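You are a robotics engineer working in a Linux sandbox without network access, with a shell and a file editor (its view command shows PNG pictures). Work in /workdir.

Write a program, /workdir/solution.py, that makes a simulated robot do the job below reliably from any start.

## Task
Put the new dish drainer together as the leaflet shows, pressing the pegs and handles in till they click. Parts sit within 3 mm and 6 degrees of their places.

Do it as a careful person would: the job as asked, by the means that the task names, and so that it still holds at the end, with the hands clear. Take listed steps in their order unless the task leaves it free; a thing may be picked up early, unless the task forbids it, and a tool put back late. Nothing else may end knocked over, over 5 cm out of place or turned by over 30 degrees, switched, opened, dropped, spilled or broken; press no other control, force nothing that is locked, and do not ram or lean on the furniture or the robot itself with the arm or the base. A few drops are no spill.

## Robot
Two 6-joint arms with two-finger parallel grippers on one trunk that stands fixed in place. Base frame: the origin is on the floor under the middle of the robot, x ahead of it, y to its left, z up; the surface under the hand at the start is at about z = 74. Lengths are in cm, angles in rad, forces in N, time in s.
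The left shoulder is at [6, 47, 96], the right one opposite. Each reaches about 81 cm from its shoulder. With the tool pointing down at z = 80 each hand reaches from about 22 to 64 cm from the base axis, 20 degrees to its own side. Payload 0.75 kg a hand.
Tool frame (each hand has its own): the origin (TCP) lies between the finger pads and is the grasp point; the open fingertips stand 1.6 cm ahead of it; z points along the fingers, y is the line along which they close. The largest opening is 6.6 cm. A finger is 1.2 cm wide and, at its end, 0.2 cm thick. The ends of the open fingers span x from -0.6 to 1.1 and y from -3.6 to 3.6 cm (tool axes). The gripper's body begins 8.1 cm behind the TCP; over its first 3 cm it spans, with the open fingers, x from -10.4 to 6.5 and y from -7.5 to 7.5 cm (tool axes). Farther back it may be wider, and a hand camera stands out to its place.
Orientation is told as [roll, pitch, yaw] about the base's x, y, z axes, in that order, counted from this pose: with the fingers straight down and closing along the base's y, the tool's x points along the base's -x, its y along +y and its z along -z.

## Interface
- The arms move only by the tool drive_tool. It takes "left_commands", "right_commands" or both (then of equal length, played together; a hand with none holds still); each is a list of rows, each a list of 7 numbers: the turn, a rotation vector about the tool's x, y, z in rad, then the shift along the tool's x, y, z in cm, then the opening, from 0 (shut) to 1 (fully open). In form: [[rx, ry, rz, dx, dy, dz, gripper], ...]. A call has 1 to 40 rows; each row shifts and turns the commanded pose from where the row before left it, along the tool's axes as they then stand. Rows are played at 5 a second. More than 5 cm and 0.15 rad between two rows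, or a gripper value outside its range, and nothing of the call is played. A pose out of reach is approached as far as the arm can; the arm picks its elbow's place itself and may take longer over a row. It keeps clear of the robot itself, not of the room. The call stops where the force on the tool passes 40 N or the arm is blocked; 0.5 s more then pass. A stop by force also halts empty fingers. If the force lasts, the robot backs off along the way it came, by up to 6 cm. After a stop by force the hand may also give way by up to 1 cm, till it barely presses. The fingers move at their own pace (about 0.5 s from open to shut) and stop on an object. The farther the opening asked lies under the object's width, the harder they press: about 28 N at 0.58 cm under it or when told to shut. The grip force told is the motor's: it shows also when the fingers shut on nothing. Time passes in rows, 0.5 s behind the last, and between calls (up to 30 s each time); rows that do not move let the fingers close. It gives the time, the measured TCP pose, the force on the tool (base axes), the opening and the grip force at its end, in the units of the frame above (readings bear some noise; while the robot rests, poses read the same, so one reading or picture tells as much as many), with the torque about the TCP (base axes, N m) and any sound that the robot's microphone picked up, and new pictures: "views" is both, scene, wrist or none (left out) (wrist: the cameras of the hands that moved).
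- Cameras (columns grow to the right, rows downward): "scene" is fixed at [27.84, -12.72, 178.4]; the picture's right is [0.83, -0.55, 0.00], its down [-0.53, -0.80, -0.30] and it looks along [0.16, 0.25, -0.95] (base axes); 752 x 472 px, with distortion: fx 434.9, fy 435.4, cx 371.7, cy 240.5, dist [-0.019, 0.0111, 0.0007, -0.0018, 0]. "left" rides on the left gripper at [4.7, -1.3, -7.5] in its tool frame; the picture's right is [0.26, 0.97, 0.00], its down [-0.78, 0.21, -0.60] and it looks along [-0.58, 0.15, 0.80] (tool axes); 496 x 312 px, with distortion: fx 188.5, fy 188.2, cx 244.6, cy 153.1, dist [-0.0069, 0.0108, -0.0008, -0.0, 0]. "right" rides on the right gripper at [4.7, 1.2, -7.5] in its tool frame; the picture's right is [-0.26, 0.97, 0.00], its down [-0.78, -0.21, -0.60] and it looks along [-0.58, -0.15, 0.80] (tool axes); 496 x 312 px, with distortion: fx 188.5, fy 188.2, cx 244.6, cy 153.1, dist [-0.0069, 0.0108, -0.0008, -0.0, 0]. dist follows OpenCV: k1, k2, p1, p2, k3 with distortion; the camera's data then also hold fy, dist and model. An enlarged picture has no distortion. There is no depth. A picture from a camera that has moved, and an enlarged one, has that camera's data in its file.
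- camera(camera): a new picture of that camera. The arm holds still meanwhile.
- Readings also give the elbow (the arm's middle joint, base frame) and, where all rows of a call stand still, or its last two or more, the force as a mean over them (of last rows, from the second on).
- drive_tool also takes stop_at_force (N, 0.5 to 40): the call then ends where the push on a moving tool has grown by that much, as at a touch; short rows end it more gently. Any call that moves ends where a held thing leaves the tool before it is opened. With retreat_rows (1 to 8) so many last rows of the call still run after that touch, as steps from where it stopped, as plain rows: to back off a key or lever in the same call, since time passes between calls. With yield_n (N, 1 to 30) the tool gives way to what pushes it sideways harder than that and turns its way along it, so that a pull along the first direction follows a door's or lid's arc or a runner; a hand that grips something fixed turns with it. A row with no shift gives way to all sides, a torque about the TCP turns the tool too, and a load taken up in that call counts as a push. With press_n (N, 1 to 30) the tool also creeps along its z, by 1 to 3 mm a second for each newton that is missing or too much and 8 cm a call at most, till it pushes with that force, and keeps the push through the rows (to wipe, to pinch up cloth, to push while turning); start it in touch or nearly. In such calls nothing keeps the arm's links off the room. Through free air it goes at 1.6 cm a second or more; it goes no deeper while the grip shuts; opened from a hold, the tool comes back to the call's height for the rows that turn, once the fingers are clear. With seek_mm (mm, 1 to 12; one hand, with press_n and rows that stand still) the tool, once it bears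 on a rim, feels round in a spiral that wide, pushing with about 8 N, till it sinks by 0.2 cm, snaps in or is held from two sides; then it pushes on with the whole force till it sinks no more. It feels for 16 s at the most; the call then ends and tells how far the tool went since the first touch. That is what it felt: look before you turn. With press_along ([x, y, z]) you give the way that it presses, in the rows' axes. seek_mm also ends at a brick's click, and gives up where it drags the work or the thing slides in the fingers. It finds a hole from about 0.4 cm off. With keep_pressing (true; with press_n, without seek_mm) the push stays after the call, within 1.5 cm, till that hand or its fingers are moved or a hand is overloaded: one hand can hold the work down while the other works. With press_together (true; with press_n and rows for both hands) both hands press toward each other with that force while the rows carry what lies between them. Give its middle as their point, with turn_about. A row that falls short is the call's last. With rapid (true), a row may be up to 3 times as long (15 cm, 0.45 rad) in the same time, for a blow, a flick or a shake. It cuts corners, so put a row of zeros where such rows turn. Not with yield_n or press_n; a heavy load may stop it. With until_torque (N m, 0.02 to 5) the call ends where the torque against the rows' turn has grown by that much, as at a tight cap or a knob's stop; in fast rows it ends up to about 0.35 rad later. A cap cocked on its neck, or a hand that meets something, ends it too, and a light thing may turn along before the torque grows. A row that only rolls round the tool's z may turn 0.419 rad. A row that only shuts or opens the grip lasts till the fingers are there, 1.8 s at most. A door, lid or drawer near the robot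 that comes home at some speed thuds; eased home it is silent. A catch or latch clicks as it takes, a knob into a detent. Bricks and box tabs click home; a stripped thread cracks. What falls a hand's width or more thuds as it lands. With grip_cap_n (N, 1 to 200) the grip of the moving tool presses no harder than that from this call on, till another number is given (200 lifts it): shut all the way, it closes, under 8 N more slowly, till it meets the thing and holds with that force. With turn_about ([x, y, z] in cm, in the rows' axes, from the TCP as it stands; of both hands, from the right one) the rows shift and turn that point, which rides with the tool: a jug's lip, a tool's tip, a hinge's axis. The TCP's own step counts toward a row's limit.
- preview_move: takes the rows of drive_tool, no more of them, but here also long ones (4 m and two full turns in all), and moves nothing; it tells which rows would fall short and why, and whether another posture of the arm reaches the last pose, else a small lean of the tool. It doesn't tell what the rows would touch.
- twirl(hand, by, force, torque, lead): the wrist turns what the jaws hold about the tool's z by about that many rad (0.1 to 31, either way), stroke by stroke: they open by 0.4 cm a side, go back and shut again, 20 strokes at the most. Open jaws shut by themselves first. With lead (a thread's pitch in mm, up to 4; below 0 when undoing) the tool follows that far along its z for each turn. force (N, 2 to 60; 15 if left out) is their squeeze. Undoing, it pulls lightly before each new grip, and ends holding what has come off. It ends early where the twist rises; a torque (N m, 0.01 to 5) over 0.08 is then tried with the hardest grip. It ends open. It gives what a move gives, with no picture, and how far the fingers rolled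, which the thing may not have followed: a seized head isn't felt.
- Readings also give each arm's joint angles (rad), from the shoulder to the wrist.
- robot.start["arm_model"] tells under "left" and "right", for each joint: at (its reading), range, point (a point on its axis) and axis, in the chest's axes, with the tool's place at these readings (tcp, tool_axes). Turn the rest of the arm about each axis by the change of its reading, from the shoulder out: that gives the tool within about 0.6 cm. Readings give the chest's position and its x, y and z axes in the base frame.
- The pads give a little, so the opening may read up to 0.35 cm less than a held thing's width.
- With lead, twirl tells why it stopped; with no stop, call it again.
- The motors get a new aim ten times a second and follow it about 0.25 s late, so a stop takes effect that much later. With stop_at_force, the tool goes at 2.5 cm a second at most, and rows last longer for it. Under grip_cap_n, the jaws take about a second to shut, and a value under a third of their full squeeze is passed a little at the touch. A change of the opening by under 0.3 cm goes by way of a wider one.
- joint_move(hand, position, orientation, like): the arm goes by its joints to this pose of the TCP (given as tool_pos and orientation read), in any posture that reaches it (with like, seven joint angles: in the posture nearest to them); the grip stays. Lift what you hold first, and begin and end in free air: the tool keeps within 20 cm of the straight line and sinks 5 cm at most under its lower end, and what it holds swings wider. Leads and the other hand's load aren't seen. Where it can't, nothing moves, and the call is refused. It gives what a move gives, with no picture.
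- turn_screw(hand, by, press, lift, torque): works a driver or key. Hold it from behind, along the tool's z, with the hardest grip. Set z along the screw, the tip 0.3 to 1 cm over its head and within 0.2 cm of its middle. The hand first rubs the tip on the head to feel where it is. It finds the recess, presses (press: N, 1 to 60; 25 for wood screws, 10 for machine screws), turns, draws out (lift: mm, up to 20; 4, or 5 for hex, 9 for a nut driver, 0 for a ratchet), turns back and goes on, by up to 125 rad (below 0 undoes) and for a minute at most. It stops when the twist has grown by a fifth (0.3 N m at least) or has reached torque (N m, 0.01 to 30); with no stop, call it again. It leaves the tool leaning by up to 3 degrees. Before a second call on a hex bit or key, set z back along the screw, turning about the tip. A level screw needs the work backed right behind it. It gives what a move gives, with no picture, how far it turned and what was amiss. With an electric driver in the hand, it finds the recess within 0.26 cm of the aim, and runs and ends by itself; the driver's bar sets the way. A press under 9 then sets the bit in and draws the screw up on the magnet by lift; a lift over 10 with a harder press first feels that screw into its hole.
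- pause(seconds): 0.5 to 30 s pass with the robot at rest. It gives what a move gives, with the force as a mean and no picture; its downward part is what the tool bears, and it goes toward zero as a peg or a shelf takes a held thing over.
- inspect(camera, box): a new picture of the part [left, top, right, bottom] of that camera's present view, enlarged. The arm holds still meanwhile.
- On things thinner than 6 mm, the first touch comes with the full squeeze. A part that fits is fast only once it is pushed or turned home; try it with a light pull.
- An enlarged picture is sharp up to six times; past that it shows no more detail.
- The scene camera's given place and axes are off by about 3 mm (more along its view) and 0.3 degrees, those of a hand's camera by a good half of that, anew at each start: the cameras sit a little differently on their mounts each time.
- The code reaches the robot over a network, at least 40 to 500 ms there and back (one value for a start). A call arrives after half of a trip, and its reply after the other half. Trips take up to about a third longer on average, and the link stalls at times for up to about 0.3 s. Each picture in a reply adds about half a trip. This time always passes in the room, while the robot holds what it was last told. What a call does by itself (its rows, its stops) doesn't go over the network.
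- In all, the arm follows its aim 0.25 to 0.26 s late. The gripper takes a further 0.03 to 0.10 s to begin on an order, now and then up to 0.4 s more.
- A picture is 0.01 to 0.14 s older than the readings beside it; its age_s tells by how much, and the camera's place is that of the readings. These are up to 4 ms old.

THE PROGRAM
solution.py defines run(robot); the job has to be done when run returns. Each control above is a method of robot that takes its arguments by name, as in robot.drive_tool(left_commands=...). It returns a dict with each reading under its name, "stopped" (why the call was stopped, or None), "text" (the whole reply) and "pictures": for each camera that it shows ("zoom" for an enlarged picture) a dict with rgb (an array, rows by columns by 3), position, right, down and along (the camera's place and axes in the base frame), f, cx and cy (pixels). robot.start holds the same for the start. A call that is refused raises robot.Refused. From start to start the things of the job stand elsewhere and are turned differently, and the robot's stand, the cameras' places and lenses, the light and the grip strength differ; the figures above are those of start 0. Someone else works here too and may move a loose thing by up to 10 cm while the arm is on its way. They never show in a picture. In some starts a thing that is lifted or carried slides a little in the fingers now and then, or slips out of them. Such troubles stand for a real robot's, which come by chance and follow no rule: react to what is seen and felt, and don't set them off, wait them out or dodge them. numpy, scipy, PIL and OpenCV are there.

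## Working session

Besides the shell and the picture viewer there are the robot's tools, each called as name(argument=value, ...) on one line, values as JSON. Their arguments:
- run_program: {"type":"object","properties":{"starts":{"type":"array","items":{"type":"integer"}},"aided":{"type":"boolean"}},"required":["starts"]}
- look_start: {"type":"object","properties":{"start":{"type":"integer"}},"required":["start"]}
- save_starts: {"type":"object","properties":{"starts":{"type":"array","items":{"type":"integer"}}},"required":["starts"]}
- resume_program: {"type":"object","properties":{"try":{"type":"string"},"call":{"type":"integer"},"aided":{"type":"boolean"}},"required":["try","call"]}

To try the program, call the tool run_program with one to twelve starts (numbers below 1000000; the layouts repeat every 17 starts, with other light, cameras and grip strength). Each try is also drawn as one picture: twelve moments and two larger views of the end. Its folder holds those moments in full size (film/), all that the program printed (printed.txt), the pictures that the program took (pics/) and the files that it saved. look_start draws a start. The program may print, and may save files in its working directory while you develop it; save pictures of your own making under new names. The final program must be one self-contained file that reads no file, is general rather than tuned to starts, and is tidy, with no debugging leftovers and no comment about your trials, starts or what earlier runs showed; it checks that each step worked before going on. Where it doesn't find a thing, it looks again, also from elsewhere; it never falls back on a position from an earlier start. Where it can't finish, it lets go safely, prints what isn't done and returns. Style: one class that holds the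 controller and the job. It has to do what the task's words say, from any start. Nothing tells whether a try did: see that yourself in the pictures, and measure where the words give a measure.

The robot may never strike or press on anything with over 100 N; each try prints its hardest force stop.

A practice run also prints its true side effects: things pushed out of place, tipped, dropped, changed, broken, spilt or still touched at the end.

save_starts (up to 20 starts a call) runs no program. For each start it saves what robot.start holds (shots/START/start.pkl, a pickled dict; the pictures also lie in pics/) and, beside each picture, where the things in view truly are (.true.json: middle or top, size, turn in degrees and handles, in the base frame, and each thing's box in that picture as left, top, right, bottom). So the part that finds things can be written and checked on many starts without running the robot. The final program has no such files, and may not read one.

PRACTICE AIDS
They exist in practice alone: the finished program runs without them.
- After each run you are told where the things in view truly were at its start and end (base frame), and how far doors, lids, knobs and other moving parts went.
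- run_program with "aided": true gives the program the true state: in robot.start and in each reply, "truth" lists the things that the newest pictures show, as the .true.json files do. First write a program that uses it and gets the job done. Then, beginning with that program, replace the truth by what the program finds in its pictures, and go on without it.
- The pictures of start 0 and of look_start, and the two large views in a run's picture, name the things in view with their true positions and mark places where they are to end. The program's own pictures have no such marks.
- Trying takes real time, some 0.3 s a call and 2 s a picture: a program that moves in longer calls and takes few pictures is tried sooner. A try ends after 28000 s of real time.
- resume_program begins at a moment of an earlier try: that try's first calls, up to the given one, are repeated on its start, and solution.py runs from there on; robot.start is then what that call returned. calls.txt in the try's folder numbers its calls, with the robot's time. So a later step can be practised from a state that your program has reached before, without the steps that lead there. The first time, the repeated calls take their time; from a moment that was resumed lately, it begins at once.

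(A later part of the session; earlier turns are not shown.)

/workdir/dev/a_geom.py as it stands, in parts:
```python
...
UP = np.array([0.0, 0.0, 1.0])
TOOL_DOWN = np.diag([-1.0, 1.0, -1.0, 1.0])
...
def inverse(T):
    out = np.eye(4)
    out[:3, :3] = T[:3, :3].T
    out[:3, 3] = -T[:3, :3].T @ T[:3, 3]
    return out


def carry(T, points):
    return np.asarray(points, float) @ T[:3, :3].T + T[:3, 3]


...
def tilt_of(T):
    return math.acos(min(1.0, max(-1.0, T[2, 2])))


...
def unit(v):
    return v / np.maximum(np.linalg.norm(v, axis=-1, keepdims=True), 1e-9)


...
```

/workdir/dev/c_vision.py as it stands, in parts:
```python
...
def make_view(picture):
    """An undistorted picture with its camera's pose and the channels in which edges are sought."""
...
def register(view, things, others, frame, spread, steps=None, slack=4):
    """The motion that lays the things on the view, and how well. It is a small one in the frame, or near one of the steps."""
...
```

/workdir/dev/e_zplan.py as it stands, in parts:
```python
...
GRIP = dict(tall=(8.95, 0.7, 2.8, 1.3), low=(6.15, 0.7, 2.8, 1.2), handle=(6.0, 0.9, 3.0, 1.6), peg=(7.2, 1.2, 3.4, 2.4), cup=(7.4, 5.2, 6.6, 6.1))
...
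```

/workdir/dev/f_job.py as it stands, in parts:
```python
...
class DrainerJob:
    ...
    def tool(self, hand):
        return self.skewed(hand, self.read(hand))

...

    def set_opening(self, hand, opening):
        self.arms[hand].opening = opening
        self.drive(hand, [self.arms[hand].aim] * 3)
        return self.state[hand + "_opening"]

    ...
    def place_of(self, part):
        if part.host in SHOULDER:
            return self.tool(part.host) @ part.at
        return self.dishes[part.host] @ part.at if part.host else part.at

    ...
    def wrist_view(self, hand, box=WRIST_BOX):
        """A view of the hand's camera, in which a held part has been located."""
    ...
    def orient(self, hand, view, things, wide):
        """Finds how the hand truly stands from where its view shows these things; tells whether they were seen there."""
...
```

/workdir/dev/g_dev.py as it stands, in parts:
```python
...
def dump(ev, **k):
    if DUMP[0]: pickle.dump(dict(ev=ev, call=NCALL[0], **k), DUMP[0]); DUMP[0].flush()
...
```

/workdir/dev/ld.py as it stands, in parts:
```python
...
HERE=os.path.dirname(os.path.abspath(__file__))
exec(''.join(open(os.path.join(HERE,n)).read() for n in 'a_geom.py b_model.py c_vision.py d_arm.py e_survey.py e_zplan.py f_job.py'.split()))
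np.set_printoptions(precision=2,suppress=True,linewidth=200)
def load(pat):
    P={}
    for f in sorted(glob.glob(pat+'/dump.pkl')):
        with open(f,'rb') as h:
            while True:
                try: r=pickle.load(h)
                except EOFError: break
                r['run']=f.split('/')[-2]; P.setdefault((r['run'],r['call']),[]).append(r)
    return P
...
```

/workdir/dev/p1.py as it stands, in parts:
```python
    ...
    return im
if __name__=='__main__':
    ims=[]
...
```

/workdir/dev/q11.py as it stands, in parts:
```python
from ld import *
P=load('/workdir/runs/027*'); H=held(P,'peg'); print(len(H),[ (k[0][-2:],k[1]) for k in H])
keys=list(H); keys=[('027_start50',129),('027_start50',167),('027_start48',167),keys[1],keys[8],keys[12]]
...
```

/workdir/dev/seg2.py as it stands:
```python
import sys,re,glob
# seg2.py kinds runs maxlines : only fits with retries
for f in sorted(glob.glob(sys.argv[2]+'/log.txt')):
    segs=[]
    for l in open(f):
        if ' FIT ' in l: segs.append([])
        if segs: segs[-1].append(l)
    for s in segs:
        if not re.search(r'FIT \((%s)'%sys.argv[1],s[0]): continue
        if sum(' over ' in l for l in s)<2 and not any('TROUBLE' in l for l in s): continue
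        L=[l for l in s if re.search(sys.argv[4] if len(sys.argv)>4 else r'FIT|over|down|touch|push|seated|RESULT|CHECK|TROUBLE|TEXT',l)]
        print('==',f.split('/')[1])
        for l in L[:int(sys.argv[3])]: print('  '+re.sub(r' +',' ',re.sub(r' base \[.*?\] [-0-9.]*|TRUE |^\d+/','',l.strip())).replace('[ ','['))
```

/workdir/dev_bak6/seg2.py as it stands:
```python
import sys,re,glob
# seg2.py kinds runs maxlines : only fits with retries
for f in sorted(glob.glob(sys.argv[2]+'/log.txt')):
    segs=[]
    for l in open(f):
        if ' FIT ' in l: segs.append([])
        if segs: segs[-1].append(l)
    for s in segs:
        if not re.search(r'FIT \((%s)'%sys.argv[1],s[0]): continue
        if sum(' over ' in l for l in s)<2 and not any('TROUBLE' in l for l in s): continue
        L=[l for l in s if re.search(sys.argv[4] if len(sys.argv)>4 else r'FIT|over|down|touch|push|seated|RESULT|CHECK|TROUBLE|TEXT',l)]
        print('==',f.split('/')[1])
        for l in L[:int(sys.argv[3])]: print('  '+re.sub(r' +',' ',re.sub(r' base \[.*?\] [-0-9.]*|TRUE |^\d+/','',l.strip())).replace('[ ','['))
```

View /workdir/a.png

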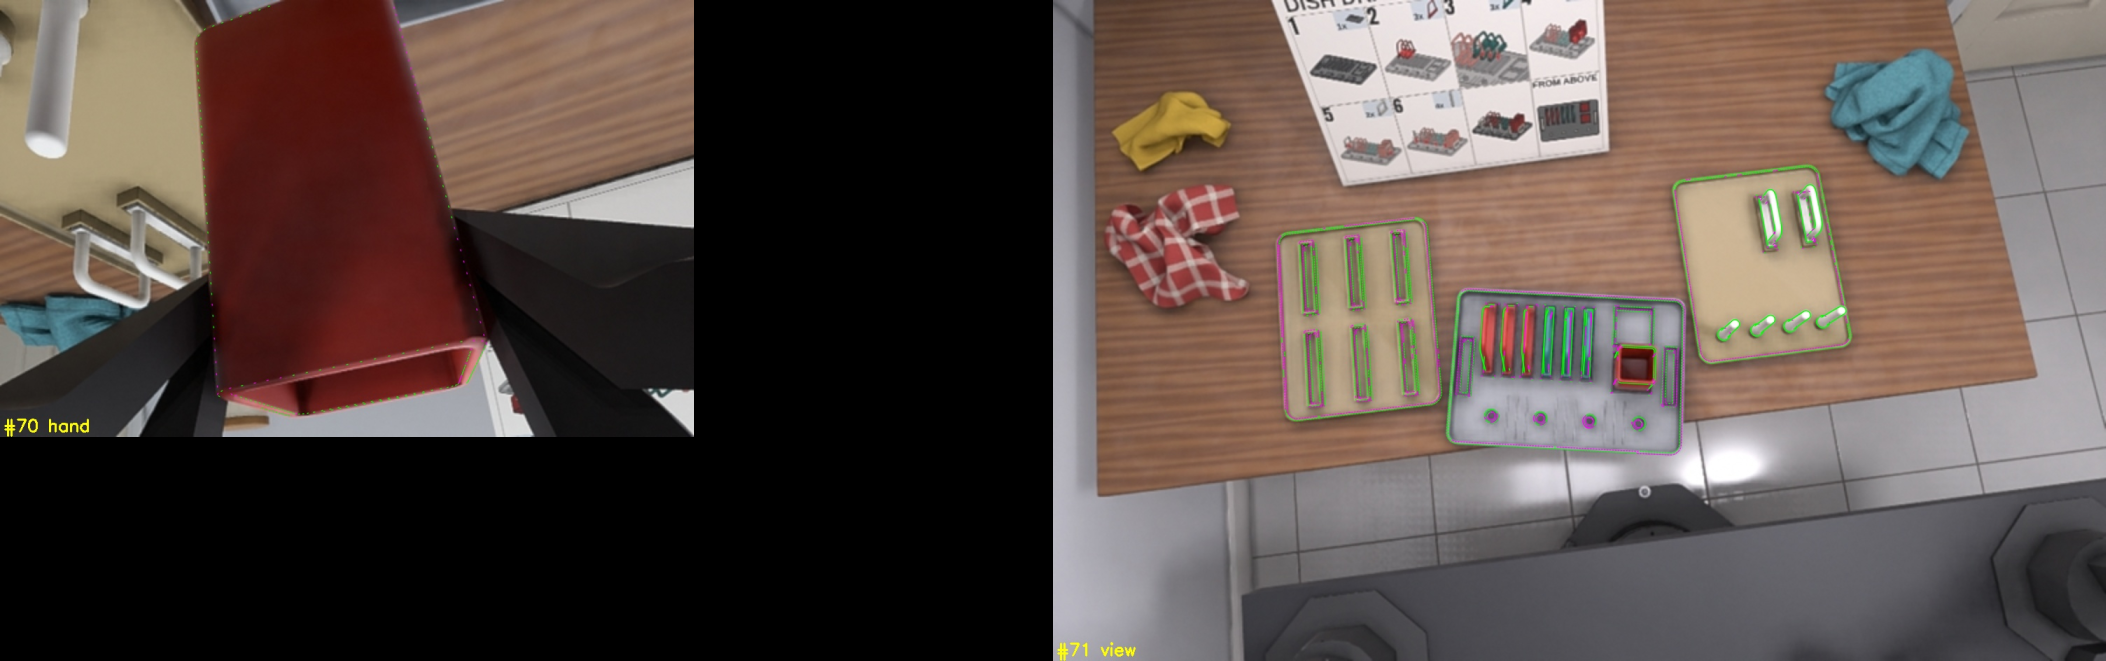

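```bash
cd /workdir; python dev/seg2.py 'cup' 'runs/030_start[45]*' 13 'FIT|over|hand |down|push|RESULT|TROUBLE|held' | grep -v "hand cup" | cut -c1-130; for s in 41 44 48; do grep -B5 -A7 "heard: pop" runs/030_start$s/log.txt | grep -v settle | sed 's/ base \[.*\] [-0-9.]*//' | cut -c1-130 ; done
```

```text
== 030_start42
  212 FIT (cup 9.50 0.20 0) right 0.17 0.20
  220 held 0.51 [-0.00 -0.06 0.07 | -0.4 -0.6 -0.1]
  223 held 0.41 [-0.00 0.01 -0.41 | -1.7 0.0 0.0]
  223 hand base 0.70 [-0.49 0.21 0.11 | -0.8 -0.0 -4.5] #68
  225 held 0.42 [-0.00 0.01 -0.44 | -1.6 0.0 0.1]
  225 hand base 0.73 [-0.55 0.23 0.04 | -0.8 0.1 -4.3] #69
  228 held 0.42 [-0.00 0.00 -0.44 | -1.5 0.0 0.2]
  228 hand base 0.73 [-0.55 0.23 0.03 | -0.8 0.1 -4.1] #70
  228 over 0 [-0.01 -0.09 1.73 | -0.0 -0.1 0.1] d [-0.24 0.1 ] z 1.9 yaw 0 tilt 3
  229 down [0.09 0.17 1.09 | 0.5 -0.4 0.3] d [-0.24 0.3 ] z 1.2 yaw 0 tilt 4
  243 push 4 [0.64 0.07 0.67 | 0.2 -0.1 -0.4] d [0.07 -0.2 ] z 0.8 yaw 0 tilt 11
== 030_start48
  211 FIT (cup 9.50 7.20 0) right 0.12 0.20
  214 TROUBLE the cup is not where it was
== 030_start48
  218 FIT (cup 9.50 7.20 0) right 0.18 0.00
  226 held 0.69 [-0.02 0.02 -0.03 | -0.1 0.3 -0.2]
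  229 held 0.68 [0.01 0.02 0.01 | -0.0 -0.1 0.1]
  229 hand base 0.64 [0.74 -0.47 -0.24 | -4.4 1.6 0.3] #65
  231 held 0.63 [0.00 0.03 0.02 | 0.2 -0.0 0.0]
  231 hand base 0.52 [0.59 -0.48 -0.24 | -4.5 1.8 0.7] #66
  234 held 0.63 [0.00 0.04 0.03 | 0.3 -0.1 0.0]
  234 hand base 0.55 [0.60 -0.47 -0.25 | -4.5 1.8 1.2] #67
  234 over 0 [0.01 -0.01 1.68 | 0.3 0.0 0.5] d [0.55 -0.25] z 1.8 yaw 0 tilt 1
  235 down [-0.25 0.14 1.34 | 0.2 0.5 -0.2] d [0.31 -0.09] z 1.3 yaw -1 tilt 1
  256 held 0.34 [0.00 -0.07 0.04 | -1.1 -0.0 -0.2] 0.66 [-0.00 -0.02 -0.00 | 0.1 -4.4 -0.2]
   TEXT 341 heard: snap
742/341 push 6 [-0.19 0.06 0.18 | -0.3 0.7 0.4] TRUE d [ 0.1 -0. ] z 0.0 yaw 0 tilt 1 
744/342 eased [-0.08 -0.03 0.18 | -0.1 0.3 0.5] TRUE d [-0.07  0.  ] z 0.0 yaw 0 tilt 0 
746/343 eased [-0.07 -0.04 0.17 | -0.1 0.3 0.4] TRUE d [-0.07  0.  ] z 0.0 yaw 0 tilt 0 
746/343 RESULT handle 0 
   TEXT 344 heard: pop
749/345 opened [-0.02 -0.08 -0.00 | 0.2 -0.1 -0.1] 1.54 
752/346 risen [0.19 0.14 6.63 | 0.0 -0.4 0.1] 
752/347 hand base 0.71 [0.65 -0.37 -0.06 | -3.1 0.3 2.1] #96
752/347 CHECK handle 0.86 [-0.01 0.03 0.04 | 0.3 -0.0 0.4] 0.88 TRUE d [-0.07  0.  ] z 0.0 yaw 1 tilt 0 #97
755/349 hand base 0.71 [0.64 -0.37 -0.06 | -3.1 0.3 2.1] #98
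758/351 hand base 0.72 [0.60 -0.25 -0.09 | -3.0 0.4 2.5] #99
758/351 part 0.90 [-0.01 -0.04 0.00 | 0.2 0.2 -0.1] 
616/294 push 9 [-0.17 0.13 -0.22 | -0.2 0.5 -0.2] TRUE d [0.03 0.01] z 0.0 yaw 0 tilt 0 
618/295 eased [-0.10 0.16 -0.22 | 0.0 0.2 -0.2] TRUE d [0.03 0.01] z 0.0 yaw 0 tilt 0 
620/296 eased [-0.05 0.18 -0.22 | 0.1 -0.1 -0.2] TRUE d [0.03 0.01] z 0.0 yaw 0 tilt 0 
620/296 RESULT handle 0 
623/298 opened [0.04 0.10 0.01 | -0.1 -0.0 0.1] 1.55 
   TEXT 299 heard: pop
626/299 risen [-0.09 -0.33 6.59 | -0.5 0.3 -0.3] 
626/300 hand base 0.51 [-0.69 -0.23 0.22 | 2.0 2.2 -0.1] #86
626/300 CHECK handle 0.74 [0.00 -0.03 -0.03 | -0.6 0.7 -0.3] 0.76 TRUE d [0.03 0.01] z 0.0 yaw 0 tilt 0 #87
628/302 hand base 0.51 [-0.80 -0.16 0.21 | 1.6 1.6 0.1] #88
632/304 hand base 0.56 [-0.72 -0.16 0.21 | 1.6 1.7 0.0] #89
632/304 part 0.78 [-0.06 0.00 0.00 | 0.1 -0.4 0.2] 
663/324 push 9 [-0.18 -0.04 -0.20 | 0.1 0.2 -0.2] TRUE d [-0.17  0.04] z 0.0 yaw 0 tilt 0 
665/325 eased [-0.16 -0.05 -0.20 | 0.0 0.1 -0.1] TRUE d [-0.17  0.04] z 0.0 yaw 0 tilt 0 
667/326 eased [-0.16 -0.05 -0.20 | -0.0 0.1 -0.1] TRUE d [-0.17  0.04] z 0.0 yaw 0 tilt 0 
667/326 RESULT handle 0 
669/328 opened [-0.06 -0.03 -0.05 | -0.2 -0.1 0.2] 1.56 
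   TEXT 329 heard: pop
672/329 risen [0.05 -0.06 7.08 | 0.0 -0.1 -0.3] 
672/330 hand base 0.63 [0.20 -1.00 -0.24 | -3.9 -0.1 1.4] #89
672/330 CHECK handle 0.77 [-0.02 -0.01 0.01 | -0.3 -0.2 0.2] 0.78 TRUE d [-0.05 -0.04] z 0.0 yaw 0 tilt 0 #90
675/332 hand base 0.64 [0.21 -0.82 -0.14 | -4.3 -0.3 1.4] #91
678/334 hand base 0.63 [0.22 -0.82 -0.14 | -4.2 -0.3 1.6] #92
678/334 part 0.76 [0.02 0.00 -0.00 | 0.0 -0.7 -0.2] 
```

```bash
cd /workdir/dev; cat ld.py | head -20; cat > r1.py <<'E'
# replay of the estimation chain from dumps:  r1.py 'runs/030*' kinds [v] ; settings through env SET
import sys,os,glob,pickle,collections
src=''.join(open('/workdir/dev/'+n).read() for n in ['a_geom.py','b_model.py','c_vision.py','d_arm.py','e_survey.py','e_zplan.py','f_job.py'])
exec(src); np.set_printoptions(precision=2,suppress=True,linewidth=200); cv2.setNumThreads(1)
exec(os.environ.get('SET',''))
H=dict(tall=9.28,low=6.5,handle=6.38,peg=9.35,cup=9.47)
def events(f):
    out=[]
    with open(f,'rb') as h:
        try:
            while True: out.append(pickle.load(h))
        except EOFError: pass
    return out
def chains(f):
    C=[]
    for e in events(f):
        if e['ev']=='grasp': C.append([])
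        if C: C[-1].append(e)
    return C
def pic(e): return dict(rgb=cv2.imdecode(e['png'],1),position=e['T'][:3,3],right=e['T'][:3,0],down=e['T'][:3,1],along=e['T'][:3,2],f=e['f'],cx=e['centre'][0],cy=e['centre'][1])
class J(DrainerJob):
    def __init__(s): s.troubles=0; s.parts=[]; s.arms={}; s.state={}; s.notes=[]
    def look(s,c,box=None): return make_view(pic(s.e))
    def read(s,h): return s.r
    def note(s,*a,**k): s.notes.append(a)
def tru(e):
    S=e['tb']@inverse(e['base'])@e['place']; t=e['t']
    return np.r_[(np.array(t['centre'][:2])-S[:2,3])@S[:2,:2], t['centre'][2]-74.4-H[e['kind']]/2, t['tilt']]
def replay(ch,keep=None):
    g=ch[0]; hand=g['hand']; kind=g['kind']; j=J(); P=g['P']; part=None; out=[]; view=None
    final=[e for e in ch if e['ev']=='eval' and not e['held']]
    if g['host']=='base' or not final: return []
    zero=tru(final[0]); zero[3]=0
    for i,e in enumerate(ch):
        if e['ev']=='view':
            if e['hand']!=hand or (part and not e['part']): break
            if hand not in j.arms: j.arms[hand]=SimpleNamespace(skew=e['skew'],mount=e['mount'],told_mount=e['told'])
            j.e=e; j.state[hand+'_opening']=e['opening']
            if part: part.touched=e['part']['touched']
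            try: view=j.wrist_view(hand)
            except RuntimeError: break
            if keep is not None: keep.append(view)
        elif e['ev']=='orient': j.orient(hand,view,e['things'],e['wide'])
        elif e['ev']=='note':
            if e['tag']=='TROUBLE': break
            if e['tag']=='part': P=register(view,[(kind,P,1.15)],(),P,[0.1,0.1,0.02,0.02,0.02,0.02])[0]@P
            if e['tag']=='settle': j.r=e['reads'][hand]
            if e['tag']=='grip':
                at=inverse(j.tool(hand))@P; at[1,3]-=carry(at,GRIP[kind][0]*UP)[1]
                part=SimpleNamespace(kind=kind,host=hand,at=at,gripped=None,touched=False,home=(None,None),grasp=g['G']); j.parts=[part]
            if e['tag']=='seen' and ch[i-1]['ev']=='eval':
                v=ch[i-1]; j.r=v['read']; T=inverse(v['place'])@j.place_of(part); c=carry(T,(0,0,H[kind]/2))-(0,0,H[kind]/2); t=tru(v)-zero
                flip=(inverse(v['place'])@j.tool(hand))[:2,:2]; flip=unit(flip.T)
                out.append(dict(kind=kind,lean=tilt_of(g['G']@TOOL_DOWN),touched=part.touched,err=np.r_[flip@(c[:2]-t[:2]),c[2]-t[2]],tilt=(math.degrees(tilt_of(T)),t[3]),call=e['call'],seat=(inverse(v['base'])@v['place'])[:2,3],notes=j.notes)); j.notes=[]
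    return out
def job(a):
    f,kinds=a; R=[]
    for ch in chains(f):
        if ch[0]['kind'] in kinds:
            for r in replay(ch): r['run']=f.split('/')[-2]; R.append(r)
    return R
if __name__=='__main__':
    from multiprocessing import Pool
    kinds=sys.argv[2].split(',')
    R=sum(Pool(2).map(job,[(f,kinds) for a in sys.argv[1].split(',') for f in sorted(glob.glob('/workdir/runs/'+a+'/dump.pkl'))],1),[])
    pickle.dump(R,open('/tmp/r1.pkl','wb'))
    for k in kinds:
        for touched in (False,True):
            for name,sel in (('lean<.3',lambda r:r['lean']<0.3),('lean>.3',lambda r:r['lean']>=0.3)):
                L=[r for r in R if r['kind']==k and r['touched']==touched and sel(r)]
                if not L: continue
                E=np.array([r['err'] for r in L]); t=np.array([r['tilt'] for r in L])
                print(k,'touched' if touched else 'free   ',name,len(L),'mean',E.mean(0),'sd',E.std(0),'max',np.abs(E).max(0),'tilt rms %.1f'%np.sqrt(((t[:,0]-t[:,1])**2).mean()))
    if len(sys.argv)>3:
        for r in R:
            if np.abs(r['err']-[0,0,-0.05]).max()>float(sys.argv[3]): print(r['run'],r['call'],r['kind'],r['seat'],'%.2f'%r['lean'],r['touched'],r['err'],np.array(r['tilt']))
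E
time python r1.py '030*' tall,low,cup,handle,peg 0.3
```

```text
import pickle,glob,sys,os
HERE=os.path.dirname(os.path.abspath(__file__))
exec(''.join(open(os.path.join(HERE,n)).read() for n in 'a_geom.py b_model.py c_vision.py d_arm.py e_survey.py e_zplan.py f_job.py'.split()))
np.set_printoptions(precision=2,suppress=True,linewidth=200)
def load(pat):
    P={}
    for f in sorted(glob.glob(pat+'/dump.pkl')):
        with open(f,'rb') as h:
            while True:
                try: r=pickle.load(h)
                except EOFError: break
                r['run']=f.split('/')[-2]; P.setdefault((r['run'],r['call']),[]).append(r)
    return P
def view_of(r):
    rgb=cv2.imdecode(r['png'],1); T=r['T']
    v=make_view(dict(rgb=rgb,right=T[:3,0],down=T[:3,1],along=T[:3,2],position=T[:3,3],f=r['f'],cx=r['centre'][0],cy=r['centre'][1]))
    v.hidden=cv2.imdecode(r['hidden'],0); v.fingers=r['fingers']; v.tool=r['tool']; v.read=r['read']
    return v
def draw(v,fits,sc=2):
    im=cv2.resize(v.rgb.astype(np.uint8)[:,:,::-1],None,fx=sc,fy=sc,interpolation=cv2.INTER_CUBIC)
tall free    lean<.3 37 mean [ 0.09  0.01 -0.04] sd [0.09 0.07 0.06] max [0.29 0.19 0.2 ] tilt rms 0.7
tall free    lean>.3 3 mean [-0.    0.01 -0.07] sd [0.04 0.05 0.01] max [0.05 0.07 0.08] tilt rms 0.7
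tall touched lean<.3 74 mean [ 0.13 -0.03 -0.02] sd [0.16 0.08 0.11] max [0.68 0.26 0.33] tilt rms 1.8
tall touched lean>.3 5 mean [ 0.05 -0.   -0.08] sd [0.12 0.08 0.03] max [0.17 0.11 0.13] tilt rms 0.7
low free    lean<.3 35 mean [ 0.02  0.03 -0.05] sd [0.08 0.07 0.06] max [0.18 0.2  0.15] tilt rms 0.8
low free    lean>.3 2 mean [ 0.07 -0.05 -0.07] sd [0.03 0.06 0.04] max [0.09 0.11 0.11] tilt rms 1.3
low touched lean<.3 63 mean [ 0.03  0.   -0.07] sd [0.1  0.07 0.08] max [0.47 0.19 0.25] tilt rms 1.2
low touched lean>.3 4 mean [ 0.08 -0.02 -0.07] sd [0.04 0.04 0.04] max [0.15 0.08 0.13] tilt rms 0.7
cup free    lean<.3 13 mean [-0.01  0.01 -0.14] sd [0.21 0.11 0.05] max [0.64 0.25 0.24] tilt rms 1.1
cup free    lean>.3 15 mean [-0.06  0.07 -0.11] sd [0.1  0.08 0.09] max [0.2  0.21 0.27] tilt rms 1.5
cup touched lean<.3 15 mean [ 0.01  0.01 -0.13] sd [0.11 0.08 0.11] max [0.24 0.17 0.32] tilt rms 1.6
cup touched lean>.3 11 mean [-0.06  0.04 -0.09] sd [0.1  0.08 0.06] max [0.3  0.23 0.19] tilt rms 1.4
handle free    lean<.3 11 mean [ 0.08 -0.01 -0.13] sd [0.11 0.06 0.07] max [0.29 0.15 0.23] tilt rms 1.6
handle free    lean>.3 15 mean [0.07 0.03 0.02] sd [0.11 0.11 0.09] max [0.22 0.27 0.17] tilt rms 1.5
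handle touched lean<.3 16 mean [ 0.11  0.   -0.15] sd [0.11 0.13 0.12] max [0.35 0.38 0.39] tilt rms 0.8
handle touched lean>.3 20 mean [ 0.12  0.04 -0.03] sd [0.12 0.1  0.09] max [0.4  0.26 0.22] tilt rms 1.1
peg free    lean<.3 36 mean [ 0.06  0.02 -0.01] sd [0.09 0.06 0.05] max [0.24 0.12 0.13] tilt rms 1.0
peg free    lean>.3 10 mean [ 0.05 -0.03  0.  ] sd [0.07 0.04 0.03] max [0.23 0.08 0.06] tilt rms 1.2
030_start41 63 tall [-11.8   4.2] 0.00 True [ 0.37 -0.07  0.18] [1.59 2.  ]
030_start42 150 low [-0.2  4.2] 0.00 True [0.14 0.02 0.25] [2.04 2.  ]
030_start47 181 low [-3.1  4.2] 0.12 True [ 0.47  0.05 -0.06] [7.7 0. ]
030_start47 271 handle [15.2 -0. ] 0.20 True [ 0.35 -0.38 -0.2 ] [0.94 1.  ]
030_start48 234 cup [9.5 7.2] 0.00 False [ 0.64  0.25 -0.02] [0.27 1.  ]
030_start51 83 tall [-11.8   4.2] 0.00 True [ 0.39 -0.14  0.12] [0.66 3.  ]
030_start51 89 tall [-11.8   4.2] 0.00 True [ 0.68 -0.19  0.29] [0.48 7.  ]
030_start51 95 tall [-11.8   4.2] 0.00 True [ 0.67 -0.18  0.33] [0.95 7.  ]
030_start51 98 tall [-11.8   4.2] 0.00 True [ 0.58 -0.12  0.26] [1.86 8.  ]
030_start51 100 tall [-11.8   4.2] 0.00 True [ 0.51 -0.14  0.26] [3.24 8.  ]
030_start51 104 tall [-11.8   4.2] 0.00 True [ 0.5  -0.09  0.24] [2.57 8.  ]
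030_start51 107 tall [-11.8   4.2] 0.00 True [ 0.36 -0.13  0.2 ] [0. 7.]
030_start52 275 handle [15.2  0. ] 0.20 True [ 0.26 -0.13 -0.39] [0.28 1.  ]
030_start52 320 handle [-15.2   0. ] 0.36 True [0.4 0.  0.1] [0.5 3. ]
real	4m29.826s
user	8m10.037s
sys	0m4.244s
```

```bash
cd /workdir/dev; wc -l *.py mk.sh | tail -50; cat mk.sh
```

```text
    44 p1.py
    17 p2.py
    17 p3.py
     9 p4.py
    46 p5.py
    18 p6.py
    17 p7.py
     6 q1.py
    26 q10.py
    10 q11.py
     9 q12.py
    48 q13.py
    12 q14.py
     7 q2.py
     9 q3.py
    10 q4.py
    51 q5.py
    40 q6.py
    56 q7.py
    41 q8.py
    37 q9.py
    76 r1.py
    19 rect.py
    11 s1.py
    18 s2.py
    16 s3.py
     9 seg.py
    13 seg2.py
    13 sheet.py
    17 st.py
    25 st2.py
    22 st3.py
    16 t1.py
    18 t2.py
    18 t3.py
    16 t4.py
    20 top.py
    22 util.py
     6 vc.py
     4 vs.py
    16 x1.py
     9 x2.py
    28 x3.py
    14 x4.py
    31 x5.py
    17 x6.py
    65 x7.py
     1 x8.py
     1 mk.sh
  4156 total
cd /workdir; python dev/build.py a_geom.py b_model.py c_vision.py d_arm.py $(ls dev | grep '^e_.*py$') f_job.py g_dev.py $1 && python -c "import ast;ast.parse(open('solution.py').read())"; date
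```

```bash
cd /workdir/dev; cat a_geom.py b_model.py
```

```text
import math
import re
from types import SimpleNamespace

import cv2
import numpy as np
from scipy.sparse import csr_matrix
from scipy.sparse.csgraph import dijkstra
from scipy.spatial.transform import Rotation

# ---------------------------------------------------------------- rigid motions

UP = np.array([0.0, 0.0, 1.0])
TOOL_DOWN = np.diag([-1.0, 1.0, -1.0, 1.0])


def pose(place=(0, 0, 0), turn=(0, 0, 0)):
    """4 x 4 pose from a place and a rotation vector."""
    T = np.eye(4)
    T[:3, :3] = cv2.Rodrigues(np.asarray(turn, float))[0]
    T[:3, 3] = place
    return T


def flat(x, y, z, yaw=0.0):
    return pose((x, y, z), (0, 0, yaw))


def inverse(T):
    out = np.eye(4)
    out[:3, :3] = T[:3, :3].T
    out[:3, 3] = -T[:3, :3].T @ T[:3, 3]
    return out


def carry(T, points):
    return np.asarray(points, float) @ T[:3, :3].T + T[:3, 3]


def turn_of(T):
    return Rotation.from_matrix(T[:3, :3]).as_rotvec()


def yaw_of(T):
    return math.atan2(T[1, 0], T[0, 0])


def tilt_of(T):
    return math.acos(min(1.0, max(-1.0, T[2, 2])))


def wrap(angle, period=2 * math.pi):
    return (angle + period / 2) % period - period / 2


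def unit(v):
    return v / np.maximum(np.linalg.norm(v, axis=-1, keepdims=True), 1e-9)


def moved(T, step):
    """T, or each of an array of poses, shifted by step[:3] and turned about its own origin by step[3:], in the outer axes."""
    out = T.copy()
    out[..., :3, :3] = pose(turn=step[3:])[:3, :3] @ T[..., :3, :3]
    out[..., :3, 3] += step[:3]
    return out


def step_between(A, B):
    """The step with which moved() takes A to B."""
    return np.r_[B[:3, 3] - A[:3, 3], turn_of(B @ inverse(A))]


def lifted(T, height, aside=(0, 0)):
    out = T.copy()
    out[..., :3, 3] += [*aside, height]
    return out


# ---------------------------------------------------------------- shapes

# An edge is sought in one of these picture channels.
LIGHT, RED, TEAL, GLOW, PALE, WARM = range(6)
# Shades of faces, darkest first; only their order counts.
WALL, TOP, FLOOR, BRIM = 1, 2, 3, 4


def ring(hx, hy, radius, spacing):
    """Points and outward normals round a rounded rectangle of these half sizes."""
    points, normals = [], []
    for k in range(4):
        along, out = (hx, hy) if k % 2 else (hy, hx)
        n = np.array([math.cos(k * math.pi / 2), math.sin(k * math.pi / 2)])
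        t = np.array([-n[1], n[0]])
        half = along - radius
        if half > 0.05:
            count = max(2, round(2 * half / spacing))
            for s in (np.arange(count) + 0.5) / count * 2 - 1:
                points.append(out * n + s * half * t)
                normals.append(n)
        if radius > 0.05:
            count = max(4, round(radius * math.pi / 2 / spacing))
            for a in (np.arange(count) + 0.5) / count * math.pi / 2:
                m = math.cos(a) * n + math.sin(a) * t
                points.append((out - radius) * n + half * t + radius * m)
                normals.append(m)
    pad = np.zeros((len(points), 1))
    return np.hstack([points, pad]), np.hstack([normals, pad])


def swept(size, profile, at=(0, 0), outline=None, crease=LIGHT, spacing=0.4):
    """Edge samples of a cross-section swept round a rounded rectangle.

    profile: corners (inset, height, shade of the face that follows), from the outside inward.
    The first and the last one only give the direction of the faces beside them.
    A row of the result: point, tangent, two face normals, the two ways off the edge along these
    faces, their shades, convex or not, channel of the outline (-1: by shade), channel of the crease.
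    """
    rows = []
    for before, (inset, z, shade), after in zip(profile, profile[1:], profile[2:]):
        points, n = ring(size[0] - inset, size[1] - inset, max(size[2] - inset, 0), spacing)
        a = unit(np.array([inset - before[0], z - before[1]]))
        b = unit(np.array([after[0] - inset, after[1] - z]))
        tags = [before[2], shade, a[0] * b[1] < a[1] * b[0], -1 if outline is None else outline, crease]
        rows.append(np.hstack([points + [at[0], at[1], z], np.cross(UP, n),
                               a[1] * n + a[0] * UP, b[1] * n + b[0] * UP,
                               a[0] * n - a[1] * UP, b[1] * UP - b[0] * n, np.tile(tags, (len(n), 1))]))
    return np.vstack(rows)


def rod(path, radius, channel, spacing=0.25):
    """Samples along a round rod: centre, tangent, radius, channel of its outline."""
    path = np.asarray(path, float)
    run = np.r_[0, np.cumsum(np.linalg.norm(np.diff(path, axis=0), axis=1))]
    marks = np.concatenate([np.linspace(a, b, max(1, round((b - a) / spacing)), endpoint=False) for a, b in zip(run, run[1:])] + [run[-1:]])
    centres = np.column_stack([np.interp(marks, run, path[:, k]) for k in range(3)])
    radii = np.interp(marks, run[[0, -1]], np.broadcast_to(radius, 2))
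    return np.column_stack([centres, unit(np.gradient(centres, axis=0)), radii, np.full(len(marks), channel)])


def block(hx, hy, radius, low, high):
    """Corners of a convex upright block."""
    rim = ring(hx, hy, max(radius, 0.06), 50)[0]
    return np.vstack([rim + low * UP, rim + high * UP])


def walls(size, thick, high, at=(0, 0)):
    """The four walls round a rectangle as boxes (low corner, high corner)."""
    hx, hy = size[:2]
    spans = [(-hx, -hy, thick - hx, hy), (hx - thick, -hy, hx, hy), (-hx, -hy, hx, thick - hy), (-hx, hy - thick, hx, hy)]
    return [[x0 + at[0], y0 + at[1], 0, x1 + at[0], y1 + at[1], high] for x0, y0, x1, y1 in spans]


def shape(edges, rods=(), blocks=(), boxes=()):
    """edges and rods show in pictures, blocks and boxes hide what lies behind them, balls are kept clear of."""
    edges, rods = np.vstack(edges), np.vstack([np.zeros((0, 8)), *rods])
    high = edges[edges[:, 2] > 5, :3][::3]
    balls = np.vstack([rods[::2, [0, 1, 2, 6]], np.column_stack([high, np.zeros(len(high))])])
    return SimpleNamespace(edges=edges, rods=rods, blocks=list(blocks), boxes=np.reshape(boxes, (-1, 6)), balls=balls)


def dish_shape(size, high, sockets):
    """A shallow dish with a rim, and with bevelled sockets (place, half sizes) on its floor."""
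    rim = [(0, 0, TOP), (0, high, BRIM), (RIM, high, TOP), (RIM, FLOOR_Z, FLOOR)]
    profile = [(-1, FLOOR_Z, FLOOR), (0, FLOOR_Z, WALL), (0, MOUTH_Z, TOP), (0.21, MOUTH_Z, TOP),
               (0.38, MOUTH_Z - 0.17, WALL), (0.38, FLOOR_Z, FLOOR), (0.5, FLOOR_Z, FLOOR)]
    edges, boxes = [swept(size, rim, outline=LIGHT)], walls(size, RIM, high)
    for at, half in sockets:
        edges.append(swept(half, profile, at, spacing=0.2 if half[2] else 0.4))
        if not half[2]:
            boxes += walls(half, 0.38, MOUTH_Z - 0.17, at)
    return shape(edges, boxes=boxes)


def arch(spread, shoulder, height, radius, bend, channel):
    """The bent rod of a hoop or a handle. It runs along x and stands on a bar, under whose middle the origin lies."""
    start, corner = np.array([spread, 0, BAR_Z]), np.array([shoulder, 0, height - radius])
    a, b = corner + bend * unit(start - corner), corner - [bend, 0, 0]
    half = [start] + [(1 - s) ** 2 * a + 2 * s * (1 - s) * corner + s * s * b for s in np.linspace(0, 1, 19)]
    return rod(half + [p * [-1, 1, 1] for p in half[::-1]], radius, channel)


def hoop_shape(height, bend, channel):
    bar = swept((5.2, 0.6, 0), [(0.4, 0, TOP), (0, 0, TOP), (0, BAR_Z, TOP), (0.4, BAR_Z, TOP)], outline=channel, spacing=0.25)
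    return shape([bar], [arch(4.58, 2.8, height, 0.35, bend, channel)], [block(5.2, 0.6, 0, 0, BAR_Z)])


def handle_shape():
    """The hand sees a handle end-on, so the ends of its bar are sampled most densely."""
    profile = [(0.4, 0, WALL), (0, 0, WALL), (0, BAR_Z, TOP), (0.4, BAR_Z, TOP)]
    bar = np.vstack([swept((4.0, 0.63, 0), profile[k:k + 3], outline=channel, spacing=0.08) for k, channel in enumerate((WARM, LIGHT))])
    bar = bar[(np.abs(bar[:, 0]) > 3.1) | (np.arange(len(bar)) % 2 == 0)]
    return shape([bar], [arch(3.3, 3.3, 6.38, 0.49, 1.42, PALE)], [block(4.0, 0.63, 0, 0, BAR_Z)])


def peg_shape():
    collar = swept((0.88,) * 3, [(0.4, 1.25, TOP), (0, 1.25, TOP), (0, 1.74, TOP), (0.2, 2.0, TOP)], outline=PALE, spacing=0.12)
    cap = swept((0.6,) * 3, [(0, 5, TOP), (0, 9.1, TOP), (0.08, 9.27, TOP), (0.25, 9.35, TOP), (0.55, 9.35, TOP)], outline=PALE, spacing=0.15)
    return shape([collar, cap], [rod([(0, 0, 2.2), (0, 0, 8.9)], (0.68, 0.6), PALE)],
                 [block(0.88, 0.88, 0.88, 1.25, 1.74), block(0.5, 0.5, 0.5, 0, 1.25)])


def cup_shape():
    profile = [(0.4, 0, WALL), (0.15, 0, WALL), (0, 0.15, WALL), (0, 9.47, TOP), (0.25, 9.47, WALL), (0.25, 5, WALL)]
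    corners = [rod([(x, y, 0.3), (x, y, 9.3)], 0.6, RED) for x in (-2, 2) for y in (-2, 2)]
    return shape([swept((2.6, 2.6, 0.6), profile, outline=RED, crease=GLOW, spacing=0.25)], corners, [block(2.6, 2.6, 0.6, 0.1, 9.5)])


def fingers_shape():
    """The outline of the wide open fingers near their tips as the hand's camera sees it, in the tool's axes."""
    lines = [((1.32, 4.73, -1.0), (0.79, 3.59, 1.65), (1, 0.3, 0.5), 14), ((0.79, 3.3, 1.65), (-0.15, 3.3, 1.65), (0, 0, 1), 6),
             ((-0.15, 3.3, 1.65), (-1.83, 3.75, -3.0), (-1, 0, 0.3), 20)]
    rows = []
    for *vectors, count in lines:
        for a, b, out in np.array([vectors, vectors]) * [[[1, 1, 1]], [[1, -1, 1]]]:
            rows += [np.r_[a + s * (b - a), unit(b - a), -UP, -UP, out, out, 1, 0, 0, -1, GLOW] for s in np.linspace(0.1, 0.9, count)]
    return shape([np.array(rows)])


TABLE_Z, FLOOR_Z, MOUTH_Z, BAR_Z, RIM = 74.0, 0.4, 1.6, 1.42, 0.27
QUARTER = math.pi / 2

# Where the parts go, in the leaflet's order: kind, place on the base (x toward the cups) and turn.
SEATS = ([("tall", -11.8 + 2.9 * k, 4.2, QUARTER) for k in range(3)] + [("low", -11.8 + 2.9 * k, 4.2, QUARTER) for k in range(3, 6)]
         + [("cup", 9.5, y, 0) for y in (0.2, 7.2)] + [("handle", x, 0, QUARTER) for x in (-15.2, 15.2)]
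         + [("peg", x, -7.2, 0) for x in (-10.8, -3.6, 3.6, 10.8)])
SOCKET = dict(tall=(1.0, 5.6, 0), low=(1.0, 5.6, 0), cup=(3.01, 3.01, 0), handle=(1.0, 4.4, 0), peg=(0.95, 0.95, 0.95))

# Where the packing trays hold them.
HOLDERS = dict(hoop_tray=[("tall" if (x > 0) == (y != 0) else "low", x, y) for x in (-7, 7) for y in (-7, 0, 7)],
               peg_tray=[("handle", 6, y) for y in (-2, -8)] + [("peg", -10.5, y) for y in (-7.5, -2.5, 2.5, 7.5)])
HOLDER = dict(tall=(5.68, 1.06, 0), low=(5.68, 1.06, 0), handle=(4.47, 1.06, 0), peg=(0.94, 0.94, 0.94))

SHAPES = dict(base=dish_shape((17, 11.5, 1.65), 2.22, [((x, y), SOCKET[kind]) for kind, x, y, _ in SEATS]),
              tall=hoop_shape(9.28, 1.05, RED), low=hoop_shape(6.5, 1.0, TEAL), handle=handle_shape(), peg=peg_shape(), cup=cup_shape(), fingers=fingers_shape(),
              **{tray: dish_shape((14.5, 11.5, 1.8), 1.3, [((x, y), HOLDER[kind]) for kind, x, y in held]) for tray, held in HOLDERS.items()})
```

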